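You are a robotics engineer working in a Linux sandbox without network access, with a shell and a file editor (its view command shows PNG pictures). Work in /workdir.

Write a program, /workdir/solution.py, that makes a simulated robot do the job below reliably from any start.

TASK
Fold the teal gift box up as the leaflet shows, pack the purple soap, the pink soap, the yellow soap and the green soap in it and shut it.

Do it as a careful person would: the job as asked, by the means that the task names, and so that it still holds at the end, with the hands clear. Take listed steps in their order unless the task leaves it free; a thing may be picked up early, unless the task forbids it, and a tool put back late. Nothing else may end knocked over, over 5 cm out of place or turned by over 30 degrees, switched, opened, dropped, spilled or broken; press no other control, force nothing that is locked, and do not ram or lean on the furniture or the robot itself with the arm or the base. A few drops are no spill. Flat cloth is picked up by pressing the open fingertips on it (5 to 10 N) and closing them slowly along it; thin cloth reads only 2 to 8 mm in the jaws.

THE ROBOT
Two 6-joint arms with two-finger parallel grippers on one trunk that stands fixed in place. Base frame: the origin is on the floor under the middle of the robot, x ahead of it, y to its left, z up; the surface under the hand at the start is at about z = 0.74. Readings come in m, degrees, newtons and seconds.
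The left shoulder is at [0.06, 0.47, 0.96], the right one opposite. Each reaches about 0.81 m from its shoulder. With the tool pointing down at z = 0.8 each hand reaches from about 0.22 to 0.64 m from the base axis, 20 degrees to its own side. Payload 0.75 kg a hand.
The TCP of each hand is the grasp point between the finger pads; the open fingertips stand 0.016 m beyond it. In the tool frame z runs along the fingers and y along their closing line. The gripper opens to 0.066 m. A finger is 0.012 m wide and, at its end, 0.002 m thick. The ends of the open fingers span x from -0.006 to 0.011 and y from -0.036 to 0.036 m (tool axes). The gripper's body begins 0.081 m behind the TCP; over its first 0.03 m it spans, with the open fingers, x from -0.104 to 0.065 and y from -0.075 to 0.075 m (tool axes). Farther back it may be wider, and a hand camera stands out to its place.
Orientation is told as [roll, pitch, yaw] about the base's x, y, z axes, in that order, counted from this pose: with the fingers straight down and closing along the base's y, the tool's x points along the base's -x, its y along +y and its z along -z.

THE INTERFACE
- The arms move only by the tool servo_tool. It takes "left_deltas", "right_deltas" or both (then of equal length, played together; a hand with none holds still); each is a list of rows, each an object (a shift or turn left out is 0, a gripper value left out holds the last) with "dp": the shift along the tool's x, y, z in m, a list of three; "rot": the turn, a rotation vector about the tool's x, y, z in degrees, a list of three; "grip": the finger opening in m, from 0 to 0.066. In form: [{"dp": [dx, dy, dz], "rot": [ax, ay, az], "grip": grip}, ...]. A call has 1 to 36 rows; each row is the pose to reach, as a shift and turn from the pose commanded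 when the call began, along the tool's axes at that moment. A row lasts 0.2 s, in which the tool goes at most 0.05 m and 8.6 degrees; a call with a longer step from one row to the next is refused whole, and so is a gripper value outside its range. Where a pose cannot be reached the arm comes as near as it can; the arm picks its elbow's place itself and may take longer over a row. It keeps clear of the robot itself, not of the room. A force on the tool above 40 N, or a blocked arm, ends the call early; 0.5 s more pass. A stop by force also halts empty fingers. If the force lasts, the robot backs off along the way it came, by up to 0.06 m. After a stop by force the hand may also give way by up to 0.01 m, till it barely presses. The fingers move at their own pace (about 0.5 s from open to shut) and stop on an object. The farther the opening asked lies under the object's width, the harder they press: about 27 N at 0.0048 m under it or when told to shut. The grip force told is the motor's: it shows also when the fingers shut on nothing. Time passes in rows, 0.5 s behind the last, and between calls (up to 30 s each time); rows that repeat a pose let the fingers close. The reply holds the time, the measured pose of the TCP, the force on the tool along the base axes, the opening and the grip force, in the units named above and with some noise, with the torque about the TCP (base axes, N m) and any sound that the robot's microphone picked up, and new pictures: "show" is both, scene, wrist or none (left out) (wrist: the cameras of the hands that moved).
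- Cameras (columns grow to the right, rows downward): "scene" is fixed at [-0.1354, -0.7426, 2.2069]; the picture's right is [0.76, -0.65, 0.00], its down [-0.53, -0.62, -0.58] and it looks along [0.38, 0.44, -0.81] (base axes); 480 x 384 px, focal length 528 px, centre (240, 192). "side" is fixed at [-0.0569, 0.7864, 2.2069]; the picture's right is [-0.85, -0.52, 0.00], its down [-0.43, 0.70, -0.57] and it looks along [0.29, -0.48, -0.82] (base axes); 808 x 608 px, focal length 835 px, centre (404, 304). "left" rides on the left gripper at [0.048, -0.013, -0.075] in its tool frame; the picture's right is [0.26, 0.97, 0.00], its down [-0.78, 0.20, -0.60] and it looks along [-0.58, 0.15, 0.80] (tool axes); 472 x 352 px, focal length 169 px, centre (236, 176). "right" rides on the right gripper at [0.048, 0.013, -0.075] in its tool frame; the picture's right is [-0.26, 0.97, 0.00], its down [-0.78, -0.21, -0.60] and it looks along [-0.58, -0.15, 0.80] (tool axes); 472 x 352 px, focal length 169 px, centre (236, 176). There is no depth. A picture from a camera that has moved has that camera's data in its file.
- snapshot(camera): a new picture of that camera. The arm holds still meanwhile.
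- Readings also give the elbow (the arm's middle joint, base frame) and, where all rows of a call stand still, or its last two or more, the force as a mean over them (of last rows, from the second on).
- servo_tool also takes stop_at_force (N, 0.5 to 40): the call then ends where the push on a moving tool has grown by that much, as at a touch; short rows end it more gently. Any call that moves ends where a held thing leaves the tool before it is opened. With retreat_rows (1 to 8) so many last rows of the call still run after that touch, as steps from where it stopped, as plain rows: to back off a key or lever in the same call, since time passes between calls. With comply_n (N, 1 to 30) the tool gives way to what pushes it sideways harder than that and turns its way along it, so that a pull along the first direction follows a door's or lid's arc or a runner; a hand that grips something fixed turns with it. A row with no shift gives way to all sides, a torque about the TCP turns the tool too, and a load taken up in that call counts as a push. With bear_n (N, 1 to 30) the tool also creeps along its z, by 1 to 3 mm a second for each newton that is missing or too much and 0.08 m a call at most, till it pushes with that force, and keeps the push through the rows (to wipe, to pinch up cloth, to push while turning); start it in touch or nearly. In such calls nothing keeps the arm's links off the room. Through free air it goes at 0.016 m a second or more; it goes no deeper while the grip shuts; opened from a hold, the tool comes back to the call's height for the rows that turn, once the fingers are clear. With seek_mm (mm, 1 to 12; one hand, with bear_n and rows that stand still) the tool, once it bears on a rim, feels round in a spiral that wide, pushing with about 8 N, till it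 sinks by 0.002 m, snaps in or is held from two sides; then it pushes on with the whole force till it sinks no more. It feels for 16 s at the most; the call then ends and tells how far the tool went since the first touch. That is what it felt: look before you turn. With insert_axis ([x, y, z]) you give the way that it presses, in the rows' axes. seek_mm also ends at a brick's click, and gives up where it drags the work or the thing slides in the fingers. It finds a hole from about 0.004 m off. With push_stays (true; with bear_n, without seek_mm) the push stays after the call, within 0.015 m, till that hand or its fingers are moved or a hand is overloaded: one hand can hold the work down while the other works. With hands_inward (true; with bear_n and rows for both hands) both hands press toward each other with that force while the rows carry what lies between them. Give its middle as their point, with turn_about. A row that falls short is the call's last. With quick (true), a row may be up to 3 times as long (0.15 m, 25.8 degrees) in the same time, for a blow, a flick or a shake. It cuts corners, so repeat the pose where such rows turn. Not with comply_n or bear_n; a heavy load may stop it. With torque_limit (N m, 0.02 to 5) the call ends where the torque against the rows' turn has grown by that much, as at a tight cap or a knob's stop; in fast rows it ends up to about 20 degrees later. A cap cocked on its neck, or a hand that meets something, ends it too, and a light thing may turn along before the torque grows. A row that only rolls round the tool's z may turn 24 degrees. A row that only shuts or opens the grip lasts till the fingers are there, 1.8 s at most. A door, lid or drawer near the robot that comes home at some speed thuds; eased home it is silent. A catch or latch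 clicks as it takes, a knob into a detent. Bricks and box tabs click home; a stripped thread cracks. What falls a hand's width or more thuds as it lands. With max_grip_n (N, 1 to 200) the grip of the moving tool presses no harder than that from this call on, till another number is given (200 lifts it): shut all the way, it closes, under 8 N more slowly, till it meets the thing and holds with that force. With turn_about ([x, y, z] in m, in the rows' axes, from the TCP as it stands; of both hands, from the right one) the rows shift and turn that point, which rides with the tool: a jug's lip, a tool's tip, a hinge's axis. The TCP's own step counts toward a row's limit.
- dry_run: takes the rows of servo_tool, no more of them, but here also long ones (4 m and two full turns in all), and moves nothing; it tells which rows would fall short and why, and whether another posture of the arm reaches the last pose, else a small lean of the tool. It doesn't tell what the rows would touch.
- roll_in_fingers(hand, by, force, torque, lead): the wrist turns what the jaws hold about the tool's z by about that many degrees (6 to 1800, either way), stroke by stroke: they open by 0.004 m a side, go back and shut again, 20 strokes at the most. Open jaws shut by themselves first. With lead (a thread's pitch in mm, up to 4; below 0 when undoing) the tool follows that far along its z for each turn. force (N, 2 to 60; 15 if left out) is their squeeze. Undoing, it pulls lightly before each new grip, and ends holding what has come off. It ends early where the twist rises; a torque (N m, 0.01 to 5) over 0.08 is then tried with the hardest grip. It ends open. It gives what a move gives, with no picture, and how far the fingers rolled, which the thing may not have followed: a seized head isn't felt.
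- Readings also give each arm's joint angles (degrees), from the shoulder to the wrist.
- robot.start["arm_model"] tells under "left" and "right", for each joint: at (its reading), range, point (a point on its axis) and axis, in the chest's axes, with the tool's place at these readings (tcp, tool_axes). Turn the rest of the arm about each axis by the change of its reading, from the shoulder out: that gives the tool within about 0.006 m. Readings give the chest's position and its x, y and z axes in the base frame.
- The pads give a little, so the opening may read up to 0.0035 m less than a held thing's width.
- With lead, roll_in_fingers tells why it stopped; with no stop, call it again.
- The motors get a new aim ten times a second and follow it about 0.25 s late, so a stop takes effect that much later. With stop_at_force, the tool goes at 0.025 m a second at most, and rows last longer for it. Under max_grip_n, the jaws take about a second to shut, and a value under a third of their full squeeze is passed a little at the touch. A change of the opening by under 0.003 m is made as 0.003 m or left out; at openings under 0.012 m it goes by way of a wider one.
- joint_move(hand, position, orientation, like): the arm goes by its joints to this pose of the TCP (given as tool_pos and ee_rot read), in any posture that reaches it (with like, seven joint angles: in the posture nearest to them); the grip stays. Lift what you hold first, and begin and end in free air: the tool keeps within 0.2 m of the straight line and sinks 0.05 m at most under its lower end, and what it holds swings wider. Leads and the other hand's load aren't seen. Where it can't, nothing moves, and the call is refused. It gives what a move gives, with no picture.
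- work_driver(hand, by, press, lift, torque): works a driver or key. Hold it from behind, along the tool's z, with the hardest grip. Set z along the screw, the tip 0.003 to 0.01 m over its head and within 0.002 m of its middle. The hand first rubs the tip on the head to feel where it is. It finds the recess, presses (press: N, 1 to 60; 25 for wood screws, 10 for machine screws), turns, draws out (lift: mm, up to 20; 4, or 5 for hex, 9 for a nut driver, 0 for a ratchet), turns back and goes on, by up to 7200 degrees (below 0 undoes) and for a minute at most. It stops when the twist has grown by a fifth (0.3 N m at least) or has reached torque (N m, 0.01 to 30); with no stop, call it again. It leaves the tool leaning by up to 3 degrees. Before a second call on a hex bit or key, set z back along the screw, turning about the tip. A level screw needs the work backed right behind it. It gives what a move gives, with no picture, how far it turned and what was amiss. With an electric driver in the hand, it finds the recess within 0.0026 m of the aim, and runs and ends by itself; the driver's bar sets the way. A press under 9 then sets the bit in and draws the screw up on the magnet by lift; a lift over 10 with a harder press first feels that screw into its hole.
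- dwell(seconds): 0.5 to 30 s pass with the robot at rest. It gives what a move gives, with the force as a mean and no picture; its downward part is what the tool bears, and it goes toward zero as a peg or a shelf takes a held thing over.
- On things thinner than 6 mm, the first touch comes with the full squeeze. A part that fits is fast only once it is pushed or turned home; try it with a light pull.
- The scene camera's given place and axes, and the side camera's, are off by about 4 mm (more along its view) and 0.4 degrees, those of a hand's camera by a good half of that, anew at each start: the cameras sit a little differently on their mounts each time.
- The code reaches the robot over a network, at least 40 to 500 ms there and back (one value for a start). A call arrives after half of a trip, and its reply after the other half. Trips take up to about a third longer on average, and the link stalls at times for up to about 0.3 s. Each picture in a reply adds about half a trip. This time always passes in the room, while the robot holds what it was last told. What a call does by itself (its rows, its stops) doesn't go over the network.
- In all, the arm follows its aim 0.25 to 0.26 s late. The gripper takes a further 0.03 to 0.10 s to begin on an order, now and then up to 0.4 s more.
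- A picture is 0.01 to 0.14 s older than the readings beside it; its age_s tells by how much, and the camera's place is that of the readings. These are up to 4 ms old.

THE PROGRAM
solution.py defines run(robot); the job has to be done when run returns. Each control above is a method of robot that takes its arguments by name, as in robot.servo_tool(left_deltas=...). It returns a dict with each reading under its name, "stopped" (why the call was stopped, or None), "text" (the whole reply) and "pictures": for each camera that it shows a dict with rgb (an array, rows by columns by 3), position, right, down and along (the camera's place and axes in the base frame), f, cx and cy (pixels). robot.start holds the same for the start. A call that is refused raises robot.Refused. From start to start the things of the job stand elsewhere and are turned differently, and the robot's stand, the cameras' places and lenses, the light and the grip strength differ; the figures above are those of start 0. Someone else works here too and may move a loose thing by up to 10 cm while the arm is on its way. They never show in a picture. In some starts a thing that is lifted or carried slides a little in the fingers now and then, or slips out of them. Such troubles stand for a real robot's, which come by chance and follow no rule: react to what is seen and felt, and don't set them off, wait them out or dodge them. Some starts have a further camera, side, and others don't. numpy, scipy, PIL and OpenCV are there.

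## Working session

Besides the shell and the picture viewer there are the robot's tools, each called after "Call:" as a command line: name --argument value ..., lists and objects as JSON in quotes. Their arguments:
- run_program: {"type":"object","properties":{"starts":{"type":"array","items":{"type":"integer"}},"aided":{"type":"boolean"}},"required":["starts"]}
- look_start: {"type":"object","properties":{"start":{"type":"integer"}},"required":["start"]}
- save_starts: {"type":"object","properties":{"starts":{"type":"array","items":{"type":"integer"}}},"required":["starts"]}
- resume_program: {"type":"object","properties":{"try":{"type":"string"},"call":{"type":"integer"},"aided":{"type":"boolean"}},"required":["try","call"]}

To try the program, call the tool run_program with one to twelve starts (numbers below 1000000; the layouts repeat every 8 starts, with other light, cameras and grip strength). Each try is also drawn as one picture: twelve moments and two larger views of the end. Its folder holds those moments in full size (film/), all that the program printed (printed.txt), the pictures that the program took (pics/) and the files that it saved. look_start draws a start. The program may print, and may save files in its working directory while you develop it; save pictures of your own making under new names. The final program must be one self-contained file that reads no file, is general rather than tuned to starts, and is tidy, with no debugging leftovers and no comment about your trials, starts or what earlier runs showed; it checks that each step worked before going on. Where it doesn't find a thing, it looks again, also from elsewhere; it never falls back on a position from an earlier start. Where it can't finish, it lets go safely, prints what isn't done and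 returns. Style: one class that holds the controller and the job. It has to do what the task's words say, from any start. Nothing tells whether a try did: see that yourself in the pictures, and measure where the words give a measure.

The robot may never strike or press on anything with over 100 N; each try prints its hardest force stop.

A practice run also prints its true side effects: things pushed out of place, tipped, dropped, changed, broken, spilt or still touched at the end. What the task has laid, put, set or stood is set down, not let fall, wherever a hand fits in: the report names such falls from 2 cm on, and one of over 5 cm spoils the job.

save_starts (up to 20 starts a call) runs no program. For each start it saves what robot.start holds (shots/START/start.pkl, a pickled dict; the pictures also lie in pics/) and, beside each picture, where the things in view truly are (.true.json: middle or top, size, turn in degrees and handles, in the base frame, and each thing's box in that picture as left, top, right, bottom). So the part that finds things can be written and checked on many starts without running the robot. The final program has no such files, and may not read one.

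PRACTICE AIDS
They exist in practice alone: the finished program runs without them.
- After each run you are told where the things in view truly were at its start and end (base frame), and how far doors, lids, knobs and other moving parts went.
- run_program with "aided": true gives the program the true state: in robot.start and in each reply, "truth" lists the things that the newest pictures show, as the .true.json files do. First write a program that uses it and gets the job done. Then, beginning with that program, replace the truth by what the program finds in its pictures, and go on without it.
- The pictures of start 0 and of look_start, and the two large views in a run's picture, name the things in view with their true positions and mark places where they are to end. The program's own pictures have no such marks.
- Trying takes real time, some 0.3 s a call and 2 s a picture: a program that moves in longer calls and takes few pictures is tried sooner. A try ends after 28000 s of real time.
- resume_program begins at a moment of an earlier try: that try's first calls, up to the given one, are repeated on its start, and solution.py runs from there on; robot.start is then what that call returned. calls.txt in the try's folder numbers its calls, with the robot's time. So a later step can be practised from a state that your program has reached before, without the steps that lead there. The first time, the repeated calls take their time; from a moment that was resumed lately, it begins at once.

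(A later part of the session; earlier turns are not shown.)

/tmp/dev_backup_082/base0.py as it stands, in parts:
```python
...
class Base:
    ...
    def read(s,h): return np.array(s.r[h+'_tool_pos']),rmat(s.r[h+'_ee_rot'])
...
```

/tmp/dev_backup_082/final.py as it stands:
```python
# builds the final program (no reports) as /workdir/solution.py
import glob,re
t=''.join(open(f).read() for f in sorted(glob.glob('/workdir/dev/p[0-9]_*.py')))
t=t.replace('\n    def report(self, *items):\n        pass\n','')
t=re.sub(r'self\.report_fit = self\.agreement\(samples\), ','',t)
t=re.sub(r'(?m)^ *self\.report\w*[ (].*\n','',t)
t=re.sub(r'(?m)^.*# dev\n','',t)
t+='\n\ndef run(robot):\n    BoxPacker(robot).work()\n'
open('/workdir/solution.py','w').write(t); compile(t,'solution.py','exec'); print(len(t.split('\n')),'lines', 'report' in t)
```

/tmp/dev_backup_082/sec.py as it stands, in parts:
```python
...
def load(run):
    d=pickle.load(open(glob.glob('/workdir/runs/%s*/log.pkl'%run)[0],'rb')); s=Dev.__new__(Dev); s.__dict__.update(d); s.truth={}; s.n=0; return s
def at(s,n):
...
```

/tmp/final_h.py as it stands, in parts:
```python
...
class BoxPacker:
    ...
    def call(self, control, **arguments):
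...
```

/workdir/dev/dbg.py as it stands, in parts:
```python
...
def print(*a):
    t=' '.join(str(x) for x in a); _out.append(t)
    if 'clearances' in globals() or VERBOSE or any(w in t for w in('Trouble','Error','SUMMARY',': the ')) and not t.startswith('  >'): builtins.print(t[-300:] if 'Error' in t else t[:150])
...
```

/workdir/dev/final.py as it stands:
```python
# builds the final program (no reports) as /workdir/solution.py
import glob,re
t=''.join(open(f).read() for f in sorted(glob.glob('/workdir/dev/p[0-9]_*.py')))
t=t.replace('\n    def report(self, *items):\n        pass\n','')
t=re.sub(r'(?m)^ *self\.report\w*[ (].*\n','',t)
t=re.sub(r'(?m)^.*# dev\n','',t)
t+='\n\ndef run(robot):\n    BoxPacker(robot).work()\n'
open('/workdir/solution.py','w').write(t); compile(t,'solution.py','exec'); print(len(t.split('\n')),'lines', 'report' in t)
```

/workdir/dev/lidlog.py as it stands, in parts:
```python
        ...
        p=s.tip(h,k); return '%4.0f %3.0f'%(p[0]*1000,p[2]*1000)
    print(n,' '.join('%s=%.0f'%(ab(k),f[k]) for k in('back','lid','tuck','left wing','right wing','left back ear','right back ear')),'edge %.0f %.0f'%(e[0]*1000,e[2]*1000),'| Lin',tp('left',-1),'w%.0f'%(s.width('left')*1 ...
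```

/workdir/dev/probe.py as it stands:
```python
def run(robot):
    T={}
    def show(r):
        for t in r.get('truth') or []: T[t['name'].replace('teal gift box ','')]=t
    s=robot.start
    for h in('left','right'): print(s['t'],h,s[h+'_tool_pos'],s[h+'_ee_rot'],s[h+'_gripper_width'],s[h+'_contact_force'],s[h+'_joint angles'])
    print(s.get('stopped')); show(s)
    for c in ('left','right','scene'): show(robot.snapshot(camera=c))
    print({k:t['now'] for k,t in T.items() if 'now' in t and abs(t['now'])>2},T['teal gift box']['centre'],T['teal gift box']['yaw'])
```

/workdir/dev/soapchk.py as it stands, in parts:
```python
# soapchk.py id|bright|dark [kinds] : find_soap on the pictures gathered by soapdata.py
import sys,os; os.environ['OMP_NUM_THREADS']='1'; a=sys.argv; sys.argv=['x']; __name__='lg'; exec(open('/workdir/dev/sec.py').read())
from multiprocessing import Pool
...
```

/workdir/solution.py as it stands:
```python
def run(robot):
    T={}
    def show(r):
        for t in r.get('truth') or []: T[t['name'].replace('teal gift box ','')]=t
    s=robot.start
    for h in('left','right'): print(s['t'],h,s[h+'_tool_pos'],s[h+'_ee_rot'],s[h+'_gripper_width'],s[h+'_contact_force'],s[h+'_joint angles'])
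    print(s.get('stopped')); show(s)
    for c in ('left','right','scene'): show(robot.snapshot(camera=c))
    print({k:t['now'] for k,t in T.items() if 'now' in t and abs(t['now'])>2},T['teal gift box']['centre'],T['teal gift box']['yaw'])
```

View /tmp/v.png

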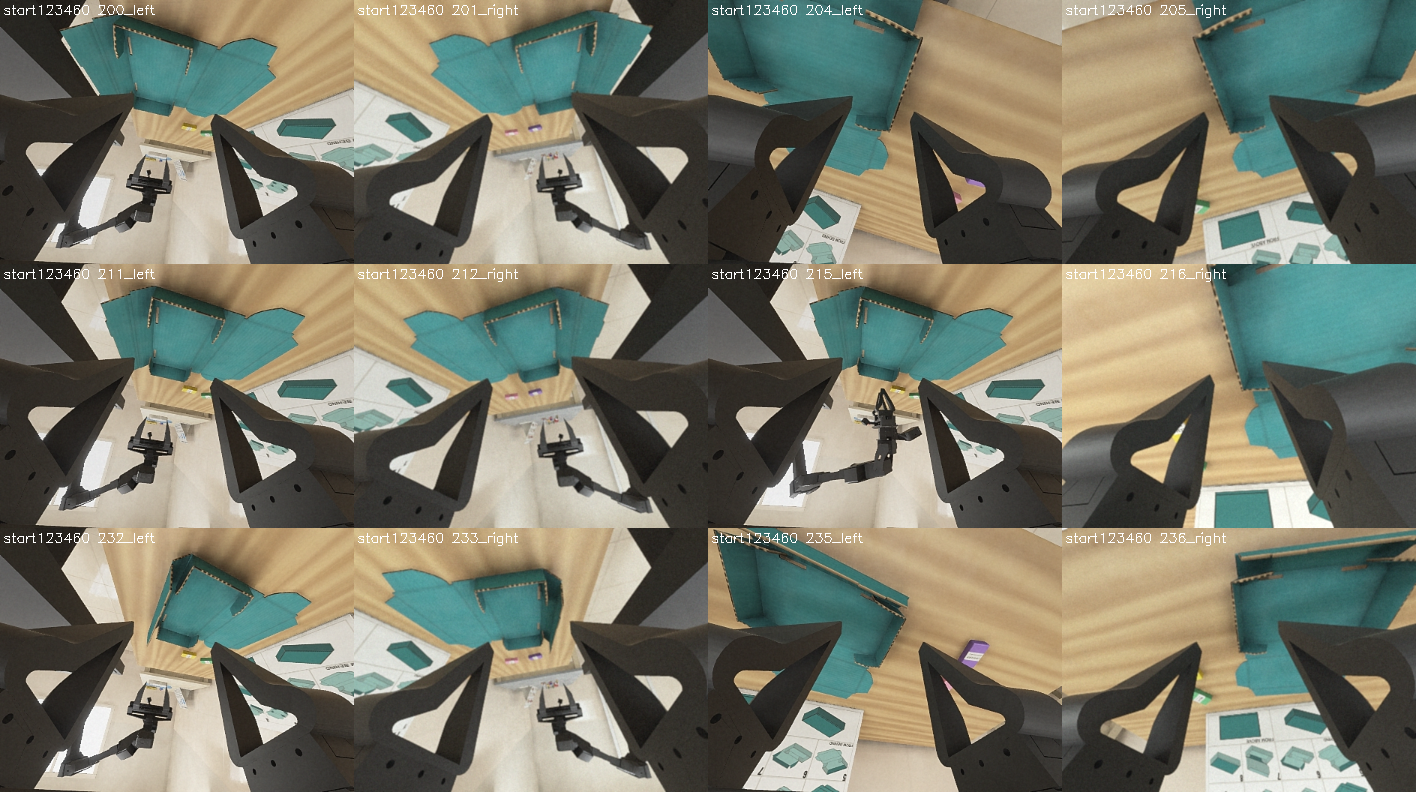

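Call:
resume_program --try "105_start123460" --call 189 --aided true

```text
start 123460: the program ran to its end; ended at 422 s after 3 calls; force stops 0; side effects: gift inner is still touched; gift right side is still touched; picture: runs/110_start123460/film.png
truly, at the start (base frame, m): teal gift box middle [0.387, 0.028, 0.741], turned -59.0 degrees; purple soap middle [0.434, 0.323, 0.749], turned -83.0 degrees; teal gift box inside top [0.388, 0.029, 0.743], turned -59.0 degrees; pink soap middle [0.551, 0.316, 0.749], turned -103.0 degrees; yellow soap middle [0.508, -0.168, 0.749], turned -112.0 degrees; green soap middle [0.603, -0.264, 0.749], turned -54.0 degrees; teal gift box left side middle [0.318, 0.141, 0.741], turned to 0.0 degrees (shut 90.0, open 0.0); teal gift box inner wall middle [0.278, -0.038, 0.741], turned to -0.0 degrees (shut 90.0, open 0.0); teal gift box wall top middle [0.298, -0.026, 0.741], turned to -0.0 degrees (shut 90.0, open 0.0); teal gift box left back ear middle [0.385, 0.182, 0.741], turned to 0.0 degrees (shut 90.0, open 0.0); teal gift box front wall middle [0.319, -0.014, 0.741], turned to -0.0 degrees (shut 90.0, open 0.0); teal gift box left front ear middle [0.249, 0.098, 0.741], turned to -0.0 degrees (shut 90.0, open 0.0); teal gift box right front ear middle [0.386, -0.127, 0.741], turned to 0.0 degrees (shut 90.0, open 0.0); teal gift box left lid wing middle [0.457, 0.214, 0.741], turned to 0.0 degrees (shut 90.0, open 0.0); teal gift box back wall middle [0.455, 0.07, 0.741], turned to -0.0 degrees (shut 90.0, open 0.0); teal gift box right side middle [0.456, -0.085, 0.741], turned to 0.0 degrees (shut 90.0, open 0.0)
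truly, at the end (base frame, m): teal gift box middle [0.394, 0.01, 0.741], turned -91.0 degrees; purple soap middle [0.434, 0.323, 0.749], turned -83.0 degrees; teal gift box inside top [0.396, 0.01, 0.743], turned -91.0 degrees; pink soap middle [0.551, 0.316, 0.749], turned -103.0 degrees; yellow soap middle [0.502, -0.24, 0.749], turned -89.0 degrees; green soap middle [0.603, -0.264, 0.749], turned -54.0 degrees; teal gift box right side middle [0.393, -0.104, 0.762], turned to 82.3 degrees (shut 90.0, open 0.0); teal gift box right back ear middle [0.451, -0.082, 0.765], turned to 84.8 degrees (shut 90.0, open 0.0); teal gift box left front ear middle [0.35, 0.101, 0.765], turned to 112.4 degrees (shut 90.0, open 0.0); teal gift box wall top middle [0.34, 0.011, 0.784], turned to 61.0 degrees (shut 90.0, open 0.0); teal gift box inner wall middle [0.363, 0.01, 0.786], turned to 25.4 degrees (shut 90.0, open 0.0); teal gift box front wall middle [0.336, 0.011, 0.762], turned to 92.9 degrees (shut 90.0, open 0.0); teal gift box left side middle [0.396, 0.124, 0.762], turned to 82.8 degrees (shut 90.0, open 0.0); teal gift box left back ear middle [0.453, 0.1, 0.765], turned to 85.4 degrees (shut 90.0, open 0.0); teal gift box back wall middle [0.474, 0.009, 0.742], turned to 0.0 degrees (shut 90.0, open 0.0); teal gift box right lid wing middle [0.549, -0.114, 0.742], turned to 0.6 degrees (shut 90.0, open 0.0)
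truly, parts that move: teal gift box left side turns from 90 (shut) to 0 (open) degrees: 0 at the start, 0 to 82.8 on the way, 82.8 at the end; teal gift box inner wall turns from 90 (shut) to 0 (open) degrees: -0 at the start, -0 to 25.4 on the way, 25.4 at the end; teal gift box wall top turns from 90 (shut) to 0 (open) degrees: -0 at the start, -0 to 61 on the way, 61 at the end; teal gift box left back ear turns from 90 (shut) to 0 (open) degrees: 0 at the start, 0 to 85.4 on the way, 85.4 at the end; teal gift box front wall turns from 90 (shut) to 0 (open) degrees: -0 at the start, -0 to 93.2 on the way, 92.9 at the end; teal gift box left front ear turns from 90 (shut) to 0 (open) degrees: -0 at the start, -0 to 112.4 on the way, 112.4 at the end; teal gift box right front ear turns from 90 (shut) to 0 (open) degrees: 0 at the start, 0 to 121.4 on the way, 117.6 at the end; teal gift box left lid wing turns from 90 (shut) to 0 (open) degrees: 0 at the start, 0 to 0 on the way, 0 at the end
421.0 left [0.352, 0.0714, 0.7945] [16.0, -17.3, -85.8] 0.0445 [-12.3, 14.4, 18.9] [56.1, 30.4, 0.0, 104.2, -14.3, 23.4, -15.2]
421.0 right [0.4187, -0.1009, 0.7654] [10.9, 8.1, 3.8] 0.002 [7.7, 6.1, 9.7] [40.6, 46.8, 0.0, 75.9, 16.0, 58.2, 29.0]
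None
{'right side': 82.2, 'right back ear': 84.8, 'left front ear': 112.4, 'wall top': 60.9, 'inner wall': 25.4, 'front wall': 92.9, 'right front ear': 117.6, 'left side': 82.7, 'left back ear': 85.4} [0.394, 0.01, 0.741] -91.0
```

```bash
cd /workdir; cat > /tmp/c.py <<'E'
import sys; a=sys.argv; sys.argv=['x']; __name__='lg'; exec(open('/workdir/dev/sec.py').read())
import builtins,re
for f in sorted(glob.glob('/workdir/runs/*/log.pkl')):
    run=f.split('/')[-2]
    if int(run[:3])<int(a[1]): continue
    try: s=load(run); out=open(f.replace('log.pkl','out.txt')).read()
    except Exception as e: continue
    ns=[int(x) for x in re.findall(r'^(\d+) roll \|',out,re.M)]
    if not ns: continue
    L={l['n']:l for l in s.log}; row=[]
    for n in [ns[0]-1]+ns[:3]:
        at(s,n); r=L[n]['r']
        row.append('t%2.0f i%3.0f j6 %2.0f F%2.0f'%(s.folds['top'],s.folds['inner'],r['left_joint angles'][5],np.linalg.norm(r['left_contact_force'])))
    at(s,ns[0]-1)
    builtins.print(run[:13].ljust(13),' | '.join(row),'x %.3f y %.3f'%tuple(s.box[:2]),(s.tip('left',1)*1000).round()[[0,2]],len(ns))
E
python3 /tmp/c.py 82
```

```text
082_start17   t40 i 30 j6 17 F11 | t41 i 32 j6 17 F14 | t36 i 59 j6 18 F21 | t31 i 88 j6 24 F12 x 0.389 y -0.001 [-28.  57.] 6
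082_start18   t39 i 29 j6 20 F12 | t41 i 31 j6 20 F12 | t36 i 59 j6 21 F23 | t31 i 87 j6 28 F16 x 0.397 y 0.002 [-30.  58.] 6
082_start19   t37 i 30 j6 18 F10 | t37 i 30 j6 17 F12 | t32 i 62 j6 18 F23 | t25 i 88 j6 26 F14 x 0.389 y 0.001 [-30.  58.] 6
082_start20   t49 i 20 j6 21 F11 | t52 i 20 j6 21 F14 | t47 i 48 j6 22 F23 | t44 i 62 j6 30 F27 x 0.396 y 0.000 [-33.  57.] 6
082_start21   t55 i 15 j6 20 F10 | t60 i 15 j6 19 F11 | t56 i 38 j6 21 F22 | t44 i 72 j6 28 F14 x 0.389 y -0.000 [-29.  56.] 6
082_start22   t50 i 19 j6 21 F 9 | t52 i 19 j6 21 F13 | t48 i 46 j6 22 F20 | t42 i 64 j6 28 F22 x 0.387 y 0.002 [-29.  56.] 6
082_start23   t50 i 15 j6 20 F 9 | t54 i 16 j6 20 F12 | t50 i 45 j6 20 F22 | t44 i 62 j6 28 F30 x 0.389 y 0.001 [-27.  58.] 6
082_start24   t49 i 15 j6 18 F10 | t52 i 15 j6 18 F14 | t48 i 47 j6 19 F22 | t44 i 62 j6 27 F28 x 0.388 y 0.002 [-28.  57.] 6
086_start32   t37 i 29 j6 19 F10 | t39 i 31 j6 19 F16 | t33 i 61 j6 20 F26 | t26 i 87 j6 27 F19 x 0.387 y 0.004 [-28.  58.] 6
090_start34   t33 i 38 j6 20 F10 | t35 i 39 j6 20 F15 | t30 i 64 j6 21 F18 | t23 i 90 j6 28 F14 x 0.396 y 0.002 [-28.  57.] 6
090_start37   t34 i 41 j6 19 F11 | t36 i 41 j6 19 F12 | t31 i 66 j6 19 F21 | t28 i 89 j6 27 F14 x 0.387 y 0.003 [-27.  56.] 6
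097_start39   t48 i 17 j6 20 F 9 | t52 i 17 j6 20 F13 | t47 i 47 j6 20 F19 | t39 i 74 j6 27 F17 x 0.386 y 0.001 [-26.  58.] 6
097_start42   t59 i 12 j6 18 F 9 | t60 i 12 j6 18 F14 | t57 i 36 j6 20 F27 | t47 i 64 j6 28 F21 x 0.391 y 0.004 [-29.  55.] 6
097_start44   t49 i 18 j6 22 F11 | t52 i 18 j6 22 F15 | t49 i 46 j6 23 F21 | t43 i 63 j6 31 F24 x 0.396 y -0.001 [-32.  58.] 6
102_start1002 t40 i 30 j6 20 F12 | t42 i 31 j6 20 F14 | t38 i 58 j6 21 F21 | t35 i 86 j6 28 F 9 x 0.394 y 0.003 [-29.  58.] 6
102_start1008 t50 i 17 j6 19 F10 | t51 i 17 j6 19 F12 | t45 i 50 j6 20 F17 | t42 i 79 j6 26 F10 x 0.387 y 0.004 [-25.  57.] 6
102_start1036 t38 i 30 j6 22 F12 | t40 i 32 j6 21 F15 | t34 i 60 j6 22 F19 | t28 i 87 j6 30 F15 x 0.395 y 0.001 [-32.  58.] 6
102_start1059 t34 i 34 j6 18 F11 | t35 i 34 j6 18 F14 | t30 i 64 j6 19 F24 | t23 i 87 j6 25 F19 x 0.388 y 0.001 [-29.  58.] 6
102_start1060 t56 i 12 j6 23 F10 | t58 i 12 j6 22 F16 | t55 i 39 j6 23 F21 | t47 i 59 j6 30 F22 x 0.392 y -0.005 [-31.  56.] 6
102_start1073 t38 i 32 j6 16 F10 | t40 i 33 j6 16 F12 | t33 i 63 j6 17 F23 | t28 i 87 j6 24 F16 x 0.386 y 0.001 [-27.  58.] 6
102_start39   t38 i 28 j6 20 F12 | t40 i 29 j6 20 F14 | t34 i 59 j6 21 F22 | t26 i 88 j6 27 F17 x 0.387 y 0.001 [-29.  58.] 6
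102_start42   t52 i 17 j6 20 F10 | t55 i 17 j6 20 F13 | t51 i 45 j6 21 F27 | t47 i 58 j6 29 F31 x 0.398 y 0.002 [-30.  57.] 6
108_start1234 t34 i 40 j6 22 F11 | t36 i 41 j6 22 F16 | t31 i 65 j6 22 F18 | t25 i 89 j6 30 F13 x 0.393 y 0.002 [-29.  56.] 6
```

```bash
cd /workdir
cat > /tmp/c.py <<'E'
import sys; a=sys.argv; sys.argv=['x']; __name__='lg'; exec(open('/workdir/dev/sec.py').read())
import builtins,re
rows=[]
for f in sorted(glob.glob('/workdir/runs/*/log.pkl')):
    run=f.split('/')[-2]
    if int(run[:3])<int(a[1]): continue
    try: s=load(run); out=open(f.replace('log.pkl','out.txt')).read()
    except Exception as e: continue
    ns=[int(x) for x in re.findall(r'^(\d+) roll \|',out,re.M)]
    if not ns: continue
    def st(n):
        at(s,n); F=s.folds; return '%2.0f %2.0f|%3.0f %3.0f|f%2.0f t%2.0f i%2.0f'%tuple(F[k] for k in('left side','right side','left front ear','right front ear','front','top','inner'))
    at(s,ns[0]-1); t=s.folds['top']; tp=(s.tip('left',1)*1000).round(); tr=(s.tip('right')*1000).round()
    rows.append((t,run[:12].ljust(12),st(ns[0]-2),' > ',st(ns[0]-1),tp,tr,' > ',st(ns[1])))
for r in sorted(rows,key=lambda r:r[0]): builtins.print(*r[1:])
E
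python3 /tmp/c.py 80
```

```text
090_start34  75 88| 84  84|f42 t 1 i-0  >  76 88| 98 112|f92 t33 i38 [-28.  53.  57.] [ 24. 110.   4.]  >  78 82| 98 106|f92 t30 i64
080_start13  76 88| 84  85|f35 t 0 i-0  >  76 88| 98 112|f92 t34 i37 [-28.  52.  58.] [ 27. 110.   6.]  >  78 83| 97 106|f92 t29 i66
102_start105 76 88| 84  85|f36 t 0 i-0  >  76 88| 98 113|f92 t34 i34 [-29.  50.  58.] [ 26. 112.   8.]  >  78 82| 98 106|f92 t30 i64
108_start123 76 88| 85  84|f42 t-0 i 0  >  77 88| 98 112|f92 t34 i40 [-29.  50.  56.] [ 26. 110.   7.]  >  78 82| 97 104|f92 t31 i65
090_start37  77 88| 81  85|f36 t 1 i 0  >  77 88| 98 113|f92 t34 i41 [-27.  53.  56.] [ 27. 110.   7.]  >  78 83| 97 105|f92 t31 i66
082_start19  76 88| 84  85|f35 t 0 i 0  >  77 88| 99 112|f92 t37 i30 [-30.  49.  58.] [ 27. 111.   8.]  >  78 82| 98 107|f92 t32 i62
086_start32  76 88| 84  84|f36 t 1 i-0  >  77 88| 99 112|f92 t37 i29 [-28.  48.  58.] [ 27. 112.   9.]  >  78 82| 98 106|f92 t33 i61
102_start107 76 88| 85  84|f35 t-0 i-1  >  77 88| 98 107|f92 t38 i32 [-27.  49.  58.] [ 26. 112.   9.]  >  79 83| 98 105|f92 t33 i63
102_start103 77 88| 85  83|f38 t-0 i-0  >  77 88| 99 111|f92 t38 i30 [-32.  50.  58.] [ 25. 110.   8.]  >  79 82| 98 105|f92 t34 i60
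102_start39  77 88| 84  85|f37 t-0 i-1  >  77 88| 99 115|f92 t38 i28 [-29.  50.  58.] [ 25. 111.   6.]  >  78 82| 98 107|f92 t34 i59
080_start9   77 89| 85  84|f36 t 0 i-0  >  77 88| 99 110|f92 t38 i29 [-28.  54.  58.] [ 25. 111.   5.]  >  79 83| 98 107|f92 t35 i61
082_start18  77 88| 85  84|f35 t-0 i-1  >  77 88| 99 111|f92 t39 i29 [-30.  51.  58.] [ 27. 110.   6.]  >  79 83| 98 106|f92 t36 i59
082_start17  77 88| 84  85|f37 t-0 i-1  >  77 88| 99 112|f92 t40 i30 [-28.  51.  57.] [ 27. 111.   7.]  >  79 82| 98 104|f92 t36 i59
102_start100 77 88| 84  85|f38 t 1 i-0  >  77 88| 99 111|f92 t40 i30 [-29.  49.  58.] [ 26. 110.   8.]  >  79 82| 99 105|f92 t38 i58
080_start14  78 88| 84  85|f39 t 1 i 0  >  79 88|100 114|f92 t46 i22 [-29.  53.  56.] [ 24. 110.   6.]  >  81 82|100 104|f92 t46 i49
080_start11  78 88| 85  84|f37 t 1 i-0  >  79 88|100 108|f92 t48 i19 [-28.  52.  58.] [ 27. 111.   6.]  >  81 82|100 106|f92 t46 i49
097_start39  79 88| 84  84|f36 t-0 i-1  >  79 88|100 107|f91 t48 i17 [-26.  51.  58.] [ 27. 111.   5.]  >  81 82|100 105|f92 t47 i47
082_start20  78 88| 84  86|f35 t-0 i-0  >  79 88|100 113|f92 t49 i20 [-33.  52.  57.] [ 25. 110.   6.]  >  81 82|100 105|f92 t47 i48
082_start24  79 88| 85  83|f37 t-0 i-1  >  79 88|100 110|f92 t49 i15 [-28.  52.  57.] [ 25. 112.   7.]  >  81 83|100 107|f92 t48 i47
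097_start44  78 88| 85  85|f35 t 1 i 0  >  79 88|100 111|f92 t49 i18 [-32.  50.  58.] [ 27. 110.   8.]  >  81 82|100 105|f92 t49 i46
080_start15  79 88| 85  85|f35 t-0 i-1  >  79 88|100 108|f92 t49 i12 [-31.  53.  57.] [ 27. 111.   5.]  >  80 82|100 106|f92 t47 i45
102_start100 78 88| 85  84|f40 t 0 i 0  >  79 88|100 109|f92 t50 i17 [-25.  49.  57.] [ 27. 111.   7.]  >  81 82|100 103|f92 t45 i50
082_start23  79 88| 85  85|f35 t 0 i 0  >  79 88|100 109|f92 t50 i15 [-27.  51.  58.] [ 27. 111.   6.]  >  82 82|100 105|f92 t50 i45
082_start22  78 88| 84  85|f35 t 1 i-0  >  80 88|101 113|f92 t50 i19 [-29.  51.  56.] [ 27. 111.   7.]  >  81 82|100 106|f92 t48 i46
080_start12  78 88| 84  84|f41 t 1 i-0  >  80 88|101 111|f92 t51 i18 [-31.  52.  56.] [ 24. 109.   6.]  >  81 83|101 105|f92 t51 i42
102_start42  78 88| 85  84|f35 t-0 i-1  >  80 88|101 107|f92 t52 i17 [-30.  52.  57.] [ 26. 110.   8.]  >  82 82|100 105|f92 t51 i45
080_start16  80 88| 84  85|f35 t-0 i-1  >  80 88|100 102|f91 t53 i14 [-24.  51.  58.] [ 26. 112.  10.]  >  82 82|100 104|f92 t52 i40
082_start21  79 88| 84  85|f44 t 1 i-0  >  80 88|101 107|f92 t55 i15 [-29.  52.  56.] [ 28. 110.   6.]  >  83 83|101 103|f92 t56 i38
080_start10  79 88| 85  85|f37 t-0 i-1  >  81 88|101 108|f92 t55 i15 [-27.  52.  56.] [ 28. 110.   6.]  >  82 83|101 104|f92 t54 i40
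102_start106 81 88| 82  85|f44 t-0 i-0  >  81 88|101 111|f92 t56 i12 [-31.  55.  56.] [ 22. 110.   4.]  >  82 83|101 104|f92 t55 i39
097_start42  80 89| 84  84|f36 t-0 i-0  >  81 89|100  98|f91 t59 i12 [-29.  52.  55.] [ 26. 110.   9.]  >  83 83|101 103|f92 t57 i36
```

```bash
cd /workdir; wc -l dev/p*.py
```

```text
  229 dev/p0_head.py
  366 dev/p1_arm.py
  420 dev/p2_cal.py
  615 dev/p4_fold.py
   12 dev/packed.py
   12 dev/pairs.py
    2 dev/part.py
    9 dev/press1.py
    9 dev/probe.py
 1674 total
```

```bash
cd /workdir; python3 dev/final.py; wc -l solution.py; cat dev/p0_head.py
```

```text
1601 lines False
1600 solution.py
"""Fold the teal gift box as its leaflet shows, pack the four soaps in it and shut it.

The hand cameras and the arms are first calibrated on the flat blank. From then on a model of the cut
pattern is fitted to the pictures before each touch and after each step, so that every crease is seen
to have stayed folded before the next one is begun. Card springs back, so creases are bent well past
their angle and held. The joints are soft, so a goal carries the force with which the fingers are to push.

Lengths are in metres, angles in degrees and forces in newtons.
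"""
import re
from contextlib import suppress
from functools import partial

import cv2
import numpy as np
from scipy.ndimage import map_coordinates
from scipy.optimize import least_squares
from scipy.spatial.transform import Rotation

HANDS = ("left", "right")
SIGN = {"left": 1, "right": -1}
OTHER = {"left": "right", "right": "left"}
X, Y, Z = np.eye(3)
DOWN = np.diag([-1.0, 1.0, -1.0])  # tool axes at roll, pitch, yaw = 0
TIP = np.array([0.0015, 0.0, 0.016])  # middle of the fingertips, tool frame
OPEN = 0.066
CARD = 0.003
SOAP = np.array([0.062, 0.036, 0.018])
FLAT = 0.028  # a soap that reads less in the jaws stands on its edge
WOOD = np.array([190, 159, 118])  # the table's red, green and blue, to which all pictures are balanced
SOAP_HUES = {"purple": (240, 305), "pink": (315, 375), "yellow": (33, 75), "green": (100, 152)}
SLOTS = (0.0245, -0.0245, 0.073, -0.073)  # the soaps' places across the tray, the inner ones first
GRASPS = ((15, 0), (25, 0), (35, 0), (35, -25), (35, 25))  # the hand's lean and its turn against a soap, best first
SHUT = {"back": 87, "lid": 94, "tuck": 85}  # the creases of the shut box
SPRUNG = {"back": 52, "lid": 52, "tuck": 66}  # and of one whose lid has sprung open again
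ANY = -90  # as a crease's least angle: any will do
NEAR_BODY = 0.24  # behind this x a hand may meet the robot's body
CLEAR = 0.21  # the folding needs the table free this far to both sides
STIFFNESS = np.array([0.75, 4.8, 5.0, 0.5, 0.9, 0.2])  # of the joints, N m per degree

# How far joint offsets (degrees), the box (m, degrees) and a single picture's camera (mm, degrees) may be off.
SURVEY_SPREAD = {"offset": [1, 1, 1, 3, 3, 3], "box": [0.01, 0.01, 0.003, 2], "camera": [1.2] * 3 + [0.25] * 3}
LOOK_SPREAD = {"offset": [0.2] * 3 + [0.5] * 3, "box": [0.01, 0.01, 0.0002, 4], "camera": [0.3] * 3 + [0.1] * 3}

# From where the hands look at the flat blank: fingertips, yaw, lean and the way that they lean.
SURVEY = (((0, 0.15, 0.11), -90, 0, 90), ((-0.1, 0.13, 0.07), -45, 0, 90), ((0.07, 0.15, 0.07), -135, 15, 135),
          ((-0.08, 0.12, 0.07), 0, 30, 90), ((0, 0.16, 0.06), -90, 35, 90))

# Silhouette edges of the +y finger (tool frame, y counted from the jaw face).
FINGER_EDGES = np.array([
    [[-0.0012, 0.0001, 0.0160], [-0.0204, 0.0054, -0.0366]],
    [[-0.0018, 0.0002, 0.0150], [0.0040, 0.0001, 0.0165]],
    [[0.0074, 0.0034, 0.0186], [0.0174, 0.0222, -0.0284]],
    [[-0.0186, 0.0079, -0.0590], [-0.0186, 0.0079, -0.0694]]])

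# Rolling the front wall: the far fingertip's x and z, the opening, the hand's lean back, its push ahead and down.
BEHIND_WALL = ((-0.145, 0.045, 0, 0), (-0.118, 0.055, 0, 8, 0.5), (-0.092, 0.074, 0.01, 10, 0.6),
               (-0.064, 0.081, 0.03, 12, 0.8), (-0.043, 0.078, 0.06, 15, 1.5, 0.5),
               (-0.03, 0.067, 0.06, 22, 1.2, 1.5), (-0.022, 0.054, 0.045, 28, 1, 2))
BEHIND_CURL = ((-0.035, 0.03, OPEN, 6), (0.008, 0.037, OPEN, 6, 1.5), (0.002, 0.066, OPEN, 31, 1.5),
               (-0.022, 0.06, 0.04, 33, 1.5))
# The same, each after the angle by which the other hand leans its side out.
ROLL = ((8, -0.021, 0.052, 0.045, 28, 1, 2), (8, -0.019, 0.04, 0.044, 18, 1.2, 4), (7, -0.022, 0.028, 0.04, 8, 1, 5),
        (5.5, -0.03, 0.019, 0.031, 3, 1, 5), (3, -0.039, 0.015, 0.022, 0, 1, 5), (1.5, -0.047, 0.013, 0.013, 0, 1, 5))


def turn(axis, degrees):
    axis = np.asarray(axis, float)
    return Rotation.from_rotvec(np.radians(degrees) * axis / np.linalg.norm(axis)).as_matrix()


def from_vector(vector):
    return Rotation.from_rotvec(vector).as_matrix()


def to_vector(matrix):
    return Rotation.from_matrix(matrix).as_rotvec()


def polar(x, y):
    return np.hypot(x, y), np.degrees(np.arctan2(y, x))


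def mirrored(points):
    return [(x, -y) for x, y in points[::-1]]


def blank_panels():
    """The cut pattern in the box frame (x toward the lid, y to the left):
    name -> (parent, point on the crease, crease axis, outline)."""
    def whole(half):
        return half + mirrored(half)

    panels = {
        "base": (None, None, None, whole([(-0.0592, 0.1114), (0.0592, 0.1114)])),
        "front": ("base", (-0.0592, 0), Y, whole([(-0.1002, 0.1114), (-0.0592, 0.1114)])),
        "top": ("front", (-0.1002, 0), Y, whole([(-0.1069, 0.109), (-0.1002, 0.109)])),
        "inner": ("top", (-0.1069, 0), Y, whole([(-0.145, 0.1067), (-0.1069, 0.109)])),
        "back": ("base", (0.0592, 0), -Y, whole([(0.0592, 0.1114), (0.1003, 0.1114)])),
        "lid": ("back", (0.1003, 0), -Y, whole([(0.1003, 0.108), (0.2087, 0.108)])),
        "tuck": ("lid", (0.2087, 0), -Y, whole([(0.2087, 0.1017), (0.2407, 0.091)]))}
    for hand, sign in SIGN.items():
        put = list if sign > 0 else mirrored
        side = hand + " side"
        ear = [(0.0557, 0.1145), (0.0557, 0.151), (0.086, 0.151), (0.106, 0.140), (0.106, 0.1145)]
        panels[side] = ("base", (0, sign * 0.1114), sign * X, put(
            [(-0.0557, 0.1114), (-0.0557, 0.1528), (0.0557, 0.1528), (0.0557, 0.1114)]))
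        panels[hand + " front ear"] = (side, (-0.0557, 0), Y, put([(-x, y) for x, y in ear[::-1]]))
        panels[hand + " back ear"] = (side, (0.0557, 0), -Y, put(ear))
        panels[hand + " wing"] = ("lid", (0, sign * 0.107), sign * X, put(
            [(0.106, 0.107), (0.1123, 0.121), (0.1267, 0.1317), (0.1443, 0.140),
             (0.189, 0.140), (0.2017, 0.107)]))
    return panels


def blank_map():
    """Each panel's number, from 1, on a 1 mm grid about the box frame's origin."""
    grid = np.zeros((1000, 1000), np.uint8)
    for number, (*_, outline) in enumerate(PANELS.values(), 1):
        cv2.fillPoly(grid, [np.round((np.array(outline)[:, ::-1] + 0.5) * 16000).astype(np.int32)], number, shift=4)
    return grid


def blank_rims():
    """Points round every panel: the panel's index, the point and the outward normal."""
    rims = []
    for index, (*_, outline) in enumerate(PANELS.values()):
        for start, end in zip(np.array(outline), np.roll(outline, -1, 0)):
            length = np.linalg.norm(end - start)
            along = (end - start) / length
            for point in start + np.arange(0.003, length - 0.002, 0.004)[:, None] * along:
                on_tab = point[0] < -0.14 and 0.04 < abs(point[1]) < 0.082
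                if not on_tab:
                    rims.append((index, [*point, 0], [-along[1], along[0], 0]))
    return [np.array(column) for column in zip(*rims)]


PANELS = blank_panels()
BLANK = blank_map()
RIMS = blank_rims()


def panel_poses(folds):
    """Rotation and shift of each panel in the box frame for these crease angles."""
    poses = {}
    for name, (parent, point, axis, _) in PANELS.items():
        if parent is None:
            poses[name] = (np.eye(3), np.zeros(3))
            continue
        rotation = turn(axis, folds.get(name, 0.0))
        pivot = np.array([*point, CARD / 2])
        outer, shift = poses[parent]
        poses[name] = (outer @ rotation, outer @ (pivot - rotation @ pivot) + shift)
    return poses


def placed_panels(box, folds):
    """Rotations and shifts of all panels in the base frame."""
    rotations, shifts = (np.array(column) for column in zip(*panel_poses(folds).values()))
    axes = turn(Z, box[3])
    return axes @ rotations, shifts @ axes.T + box[:3]


def rays_through(view, pixels):
    return np.concatenate([(pixels - view["centre"]) / view["f"], np.ones_like(pixels[..., :1])], -1) @ view["axes"]


def covered(view, pixels, panels):
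    """Which of these pixels show the card."""
    rotations, shifts = panels
    eyes = np.einsum("pij,pi->pj", rotations, view["position"] - shifts)[:, None]
    ways = rays_through(view, pixels) @ rotations
    reach = (CARD / 2 - eyes[..., 2]) / (ways[..., 2] + 1e-12)
    cells = np.clip((eyes[..., :2] + reach[..., None] * ways[..., :2]) * 1000 + 500.5, 0, 999).astype(int)
    return ((BLANK[cells[..., 0], cells[..., 1]] == np.arange(1, len(shifts) + 1)[:, None]) & (reach > 0)).any(0)


def project(view, points):
    local = (points - view["position"]) @ view["axes"].T
    depth = np.maximum(local[..., 2:], 1e-3)
    return view["centre"] + view["f"] * local[..., :2] / depth


def silhouette(view, corners):
    """Which pixels show the convex body that has these corners."""
    mask = np.zeros(view["rgb"].shape[:2], np.uint8)
    outline = np.clip(project(view, corners) - 0.5, -2000, 2000)
    cv2.fillConvexPoly(mask, cv2.convexHull(np.round(outline * 16).astype(np.int32)), 1, shift=4)
    return mask > 0


def on_level(view, pixels, height):
    rays = rays_through(view, pixels)
    return view["position"] + rays * (height - view["position"][2]) / np.minimum(rays[..., 2:], -1e-3)


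def from_above(view, xs, ys, height):
    """The picture's colours on a level grid, with a row for each x."""
    grid = np.stack(np.meshgrid(xs, ys, height, indexing="ij"), -1)[:, :, 0]
    pixels = project(view, grid).astype(np.float32) - 0.5
    return cv2.remap(view["rgb"], pixels[..., 0], pixels[..., 1], cv2.INTER_LINEAR)


def profiles(image, pixels, normals, offsets):
    """The image sampled along a short line through each pixel."""
    at = pixels[:, None] + offsets[None, :, None] * normals[:, None] - 0.5
    return map_coordinates(image, [at[..., 1], at[..., 0]], order=1, cval=np.nan)


def peaks(score, offsets):
    """Height and sub-sample place of each row's highest peak."""
    rows = np.arange(len(score))
    best = score.argmax(1)
    inner = np.clip(best, 2, score.shape[1] - 3)
    height = score[rows, best] * (best == inner)
    near = np.arange(-2, 3)
    weight = np.maximum(score[rows[:, None], inner[:, None] + near] - 0.6 * height[:, None], 1e-9)
    return height, (weight * offsets[inner[:, None] + near]).sum(1) / weight.sum(1)


def soften(residual, scale):
    """Residuals whose squares give a Cauchy loss."""
    return np.sign(residual) * scale * np.sqrt(np.log1p((residual / scale) ** 2))


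class Trouble(Exception):
    """A step of the job did not work."""
```

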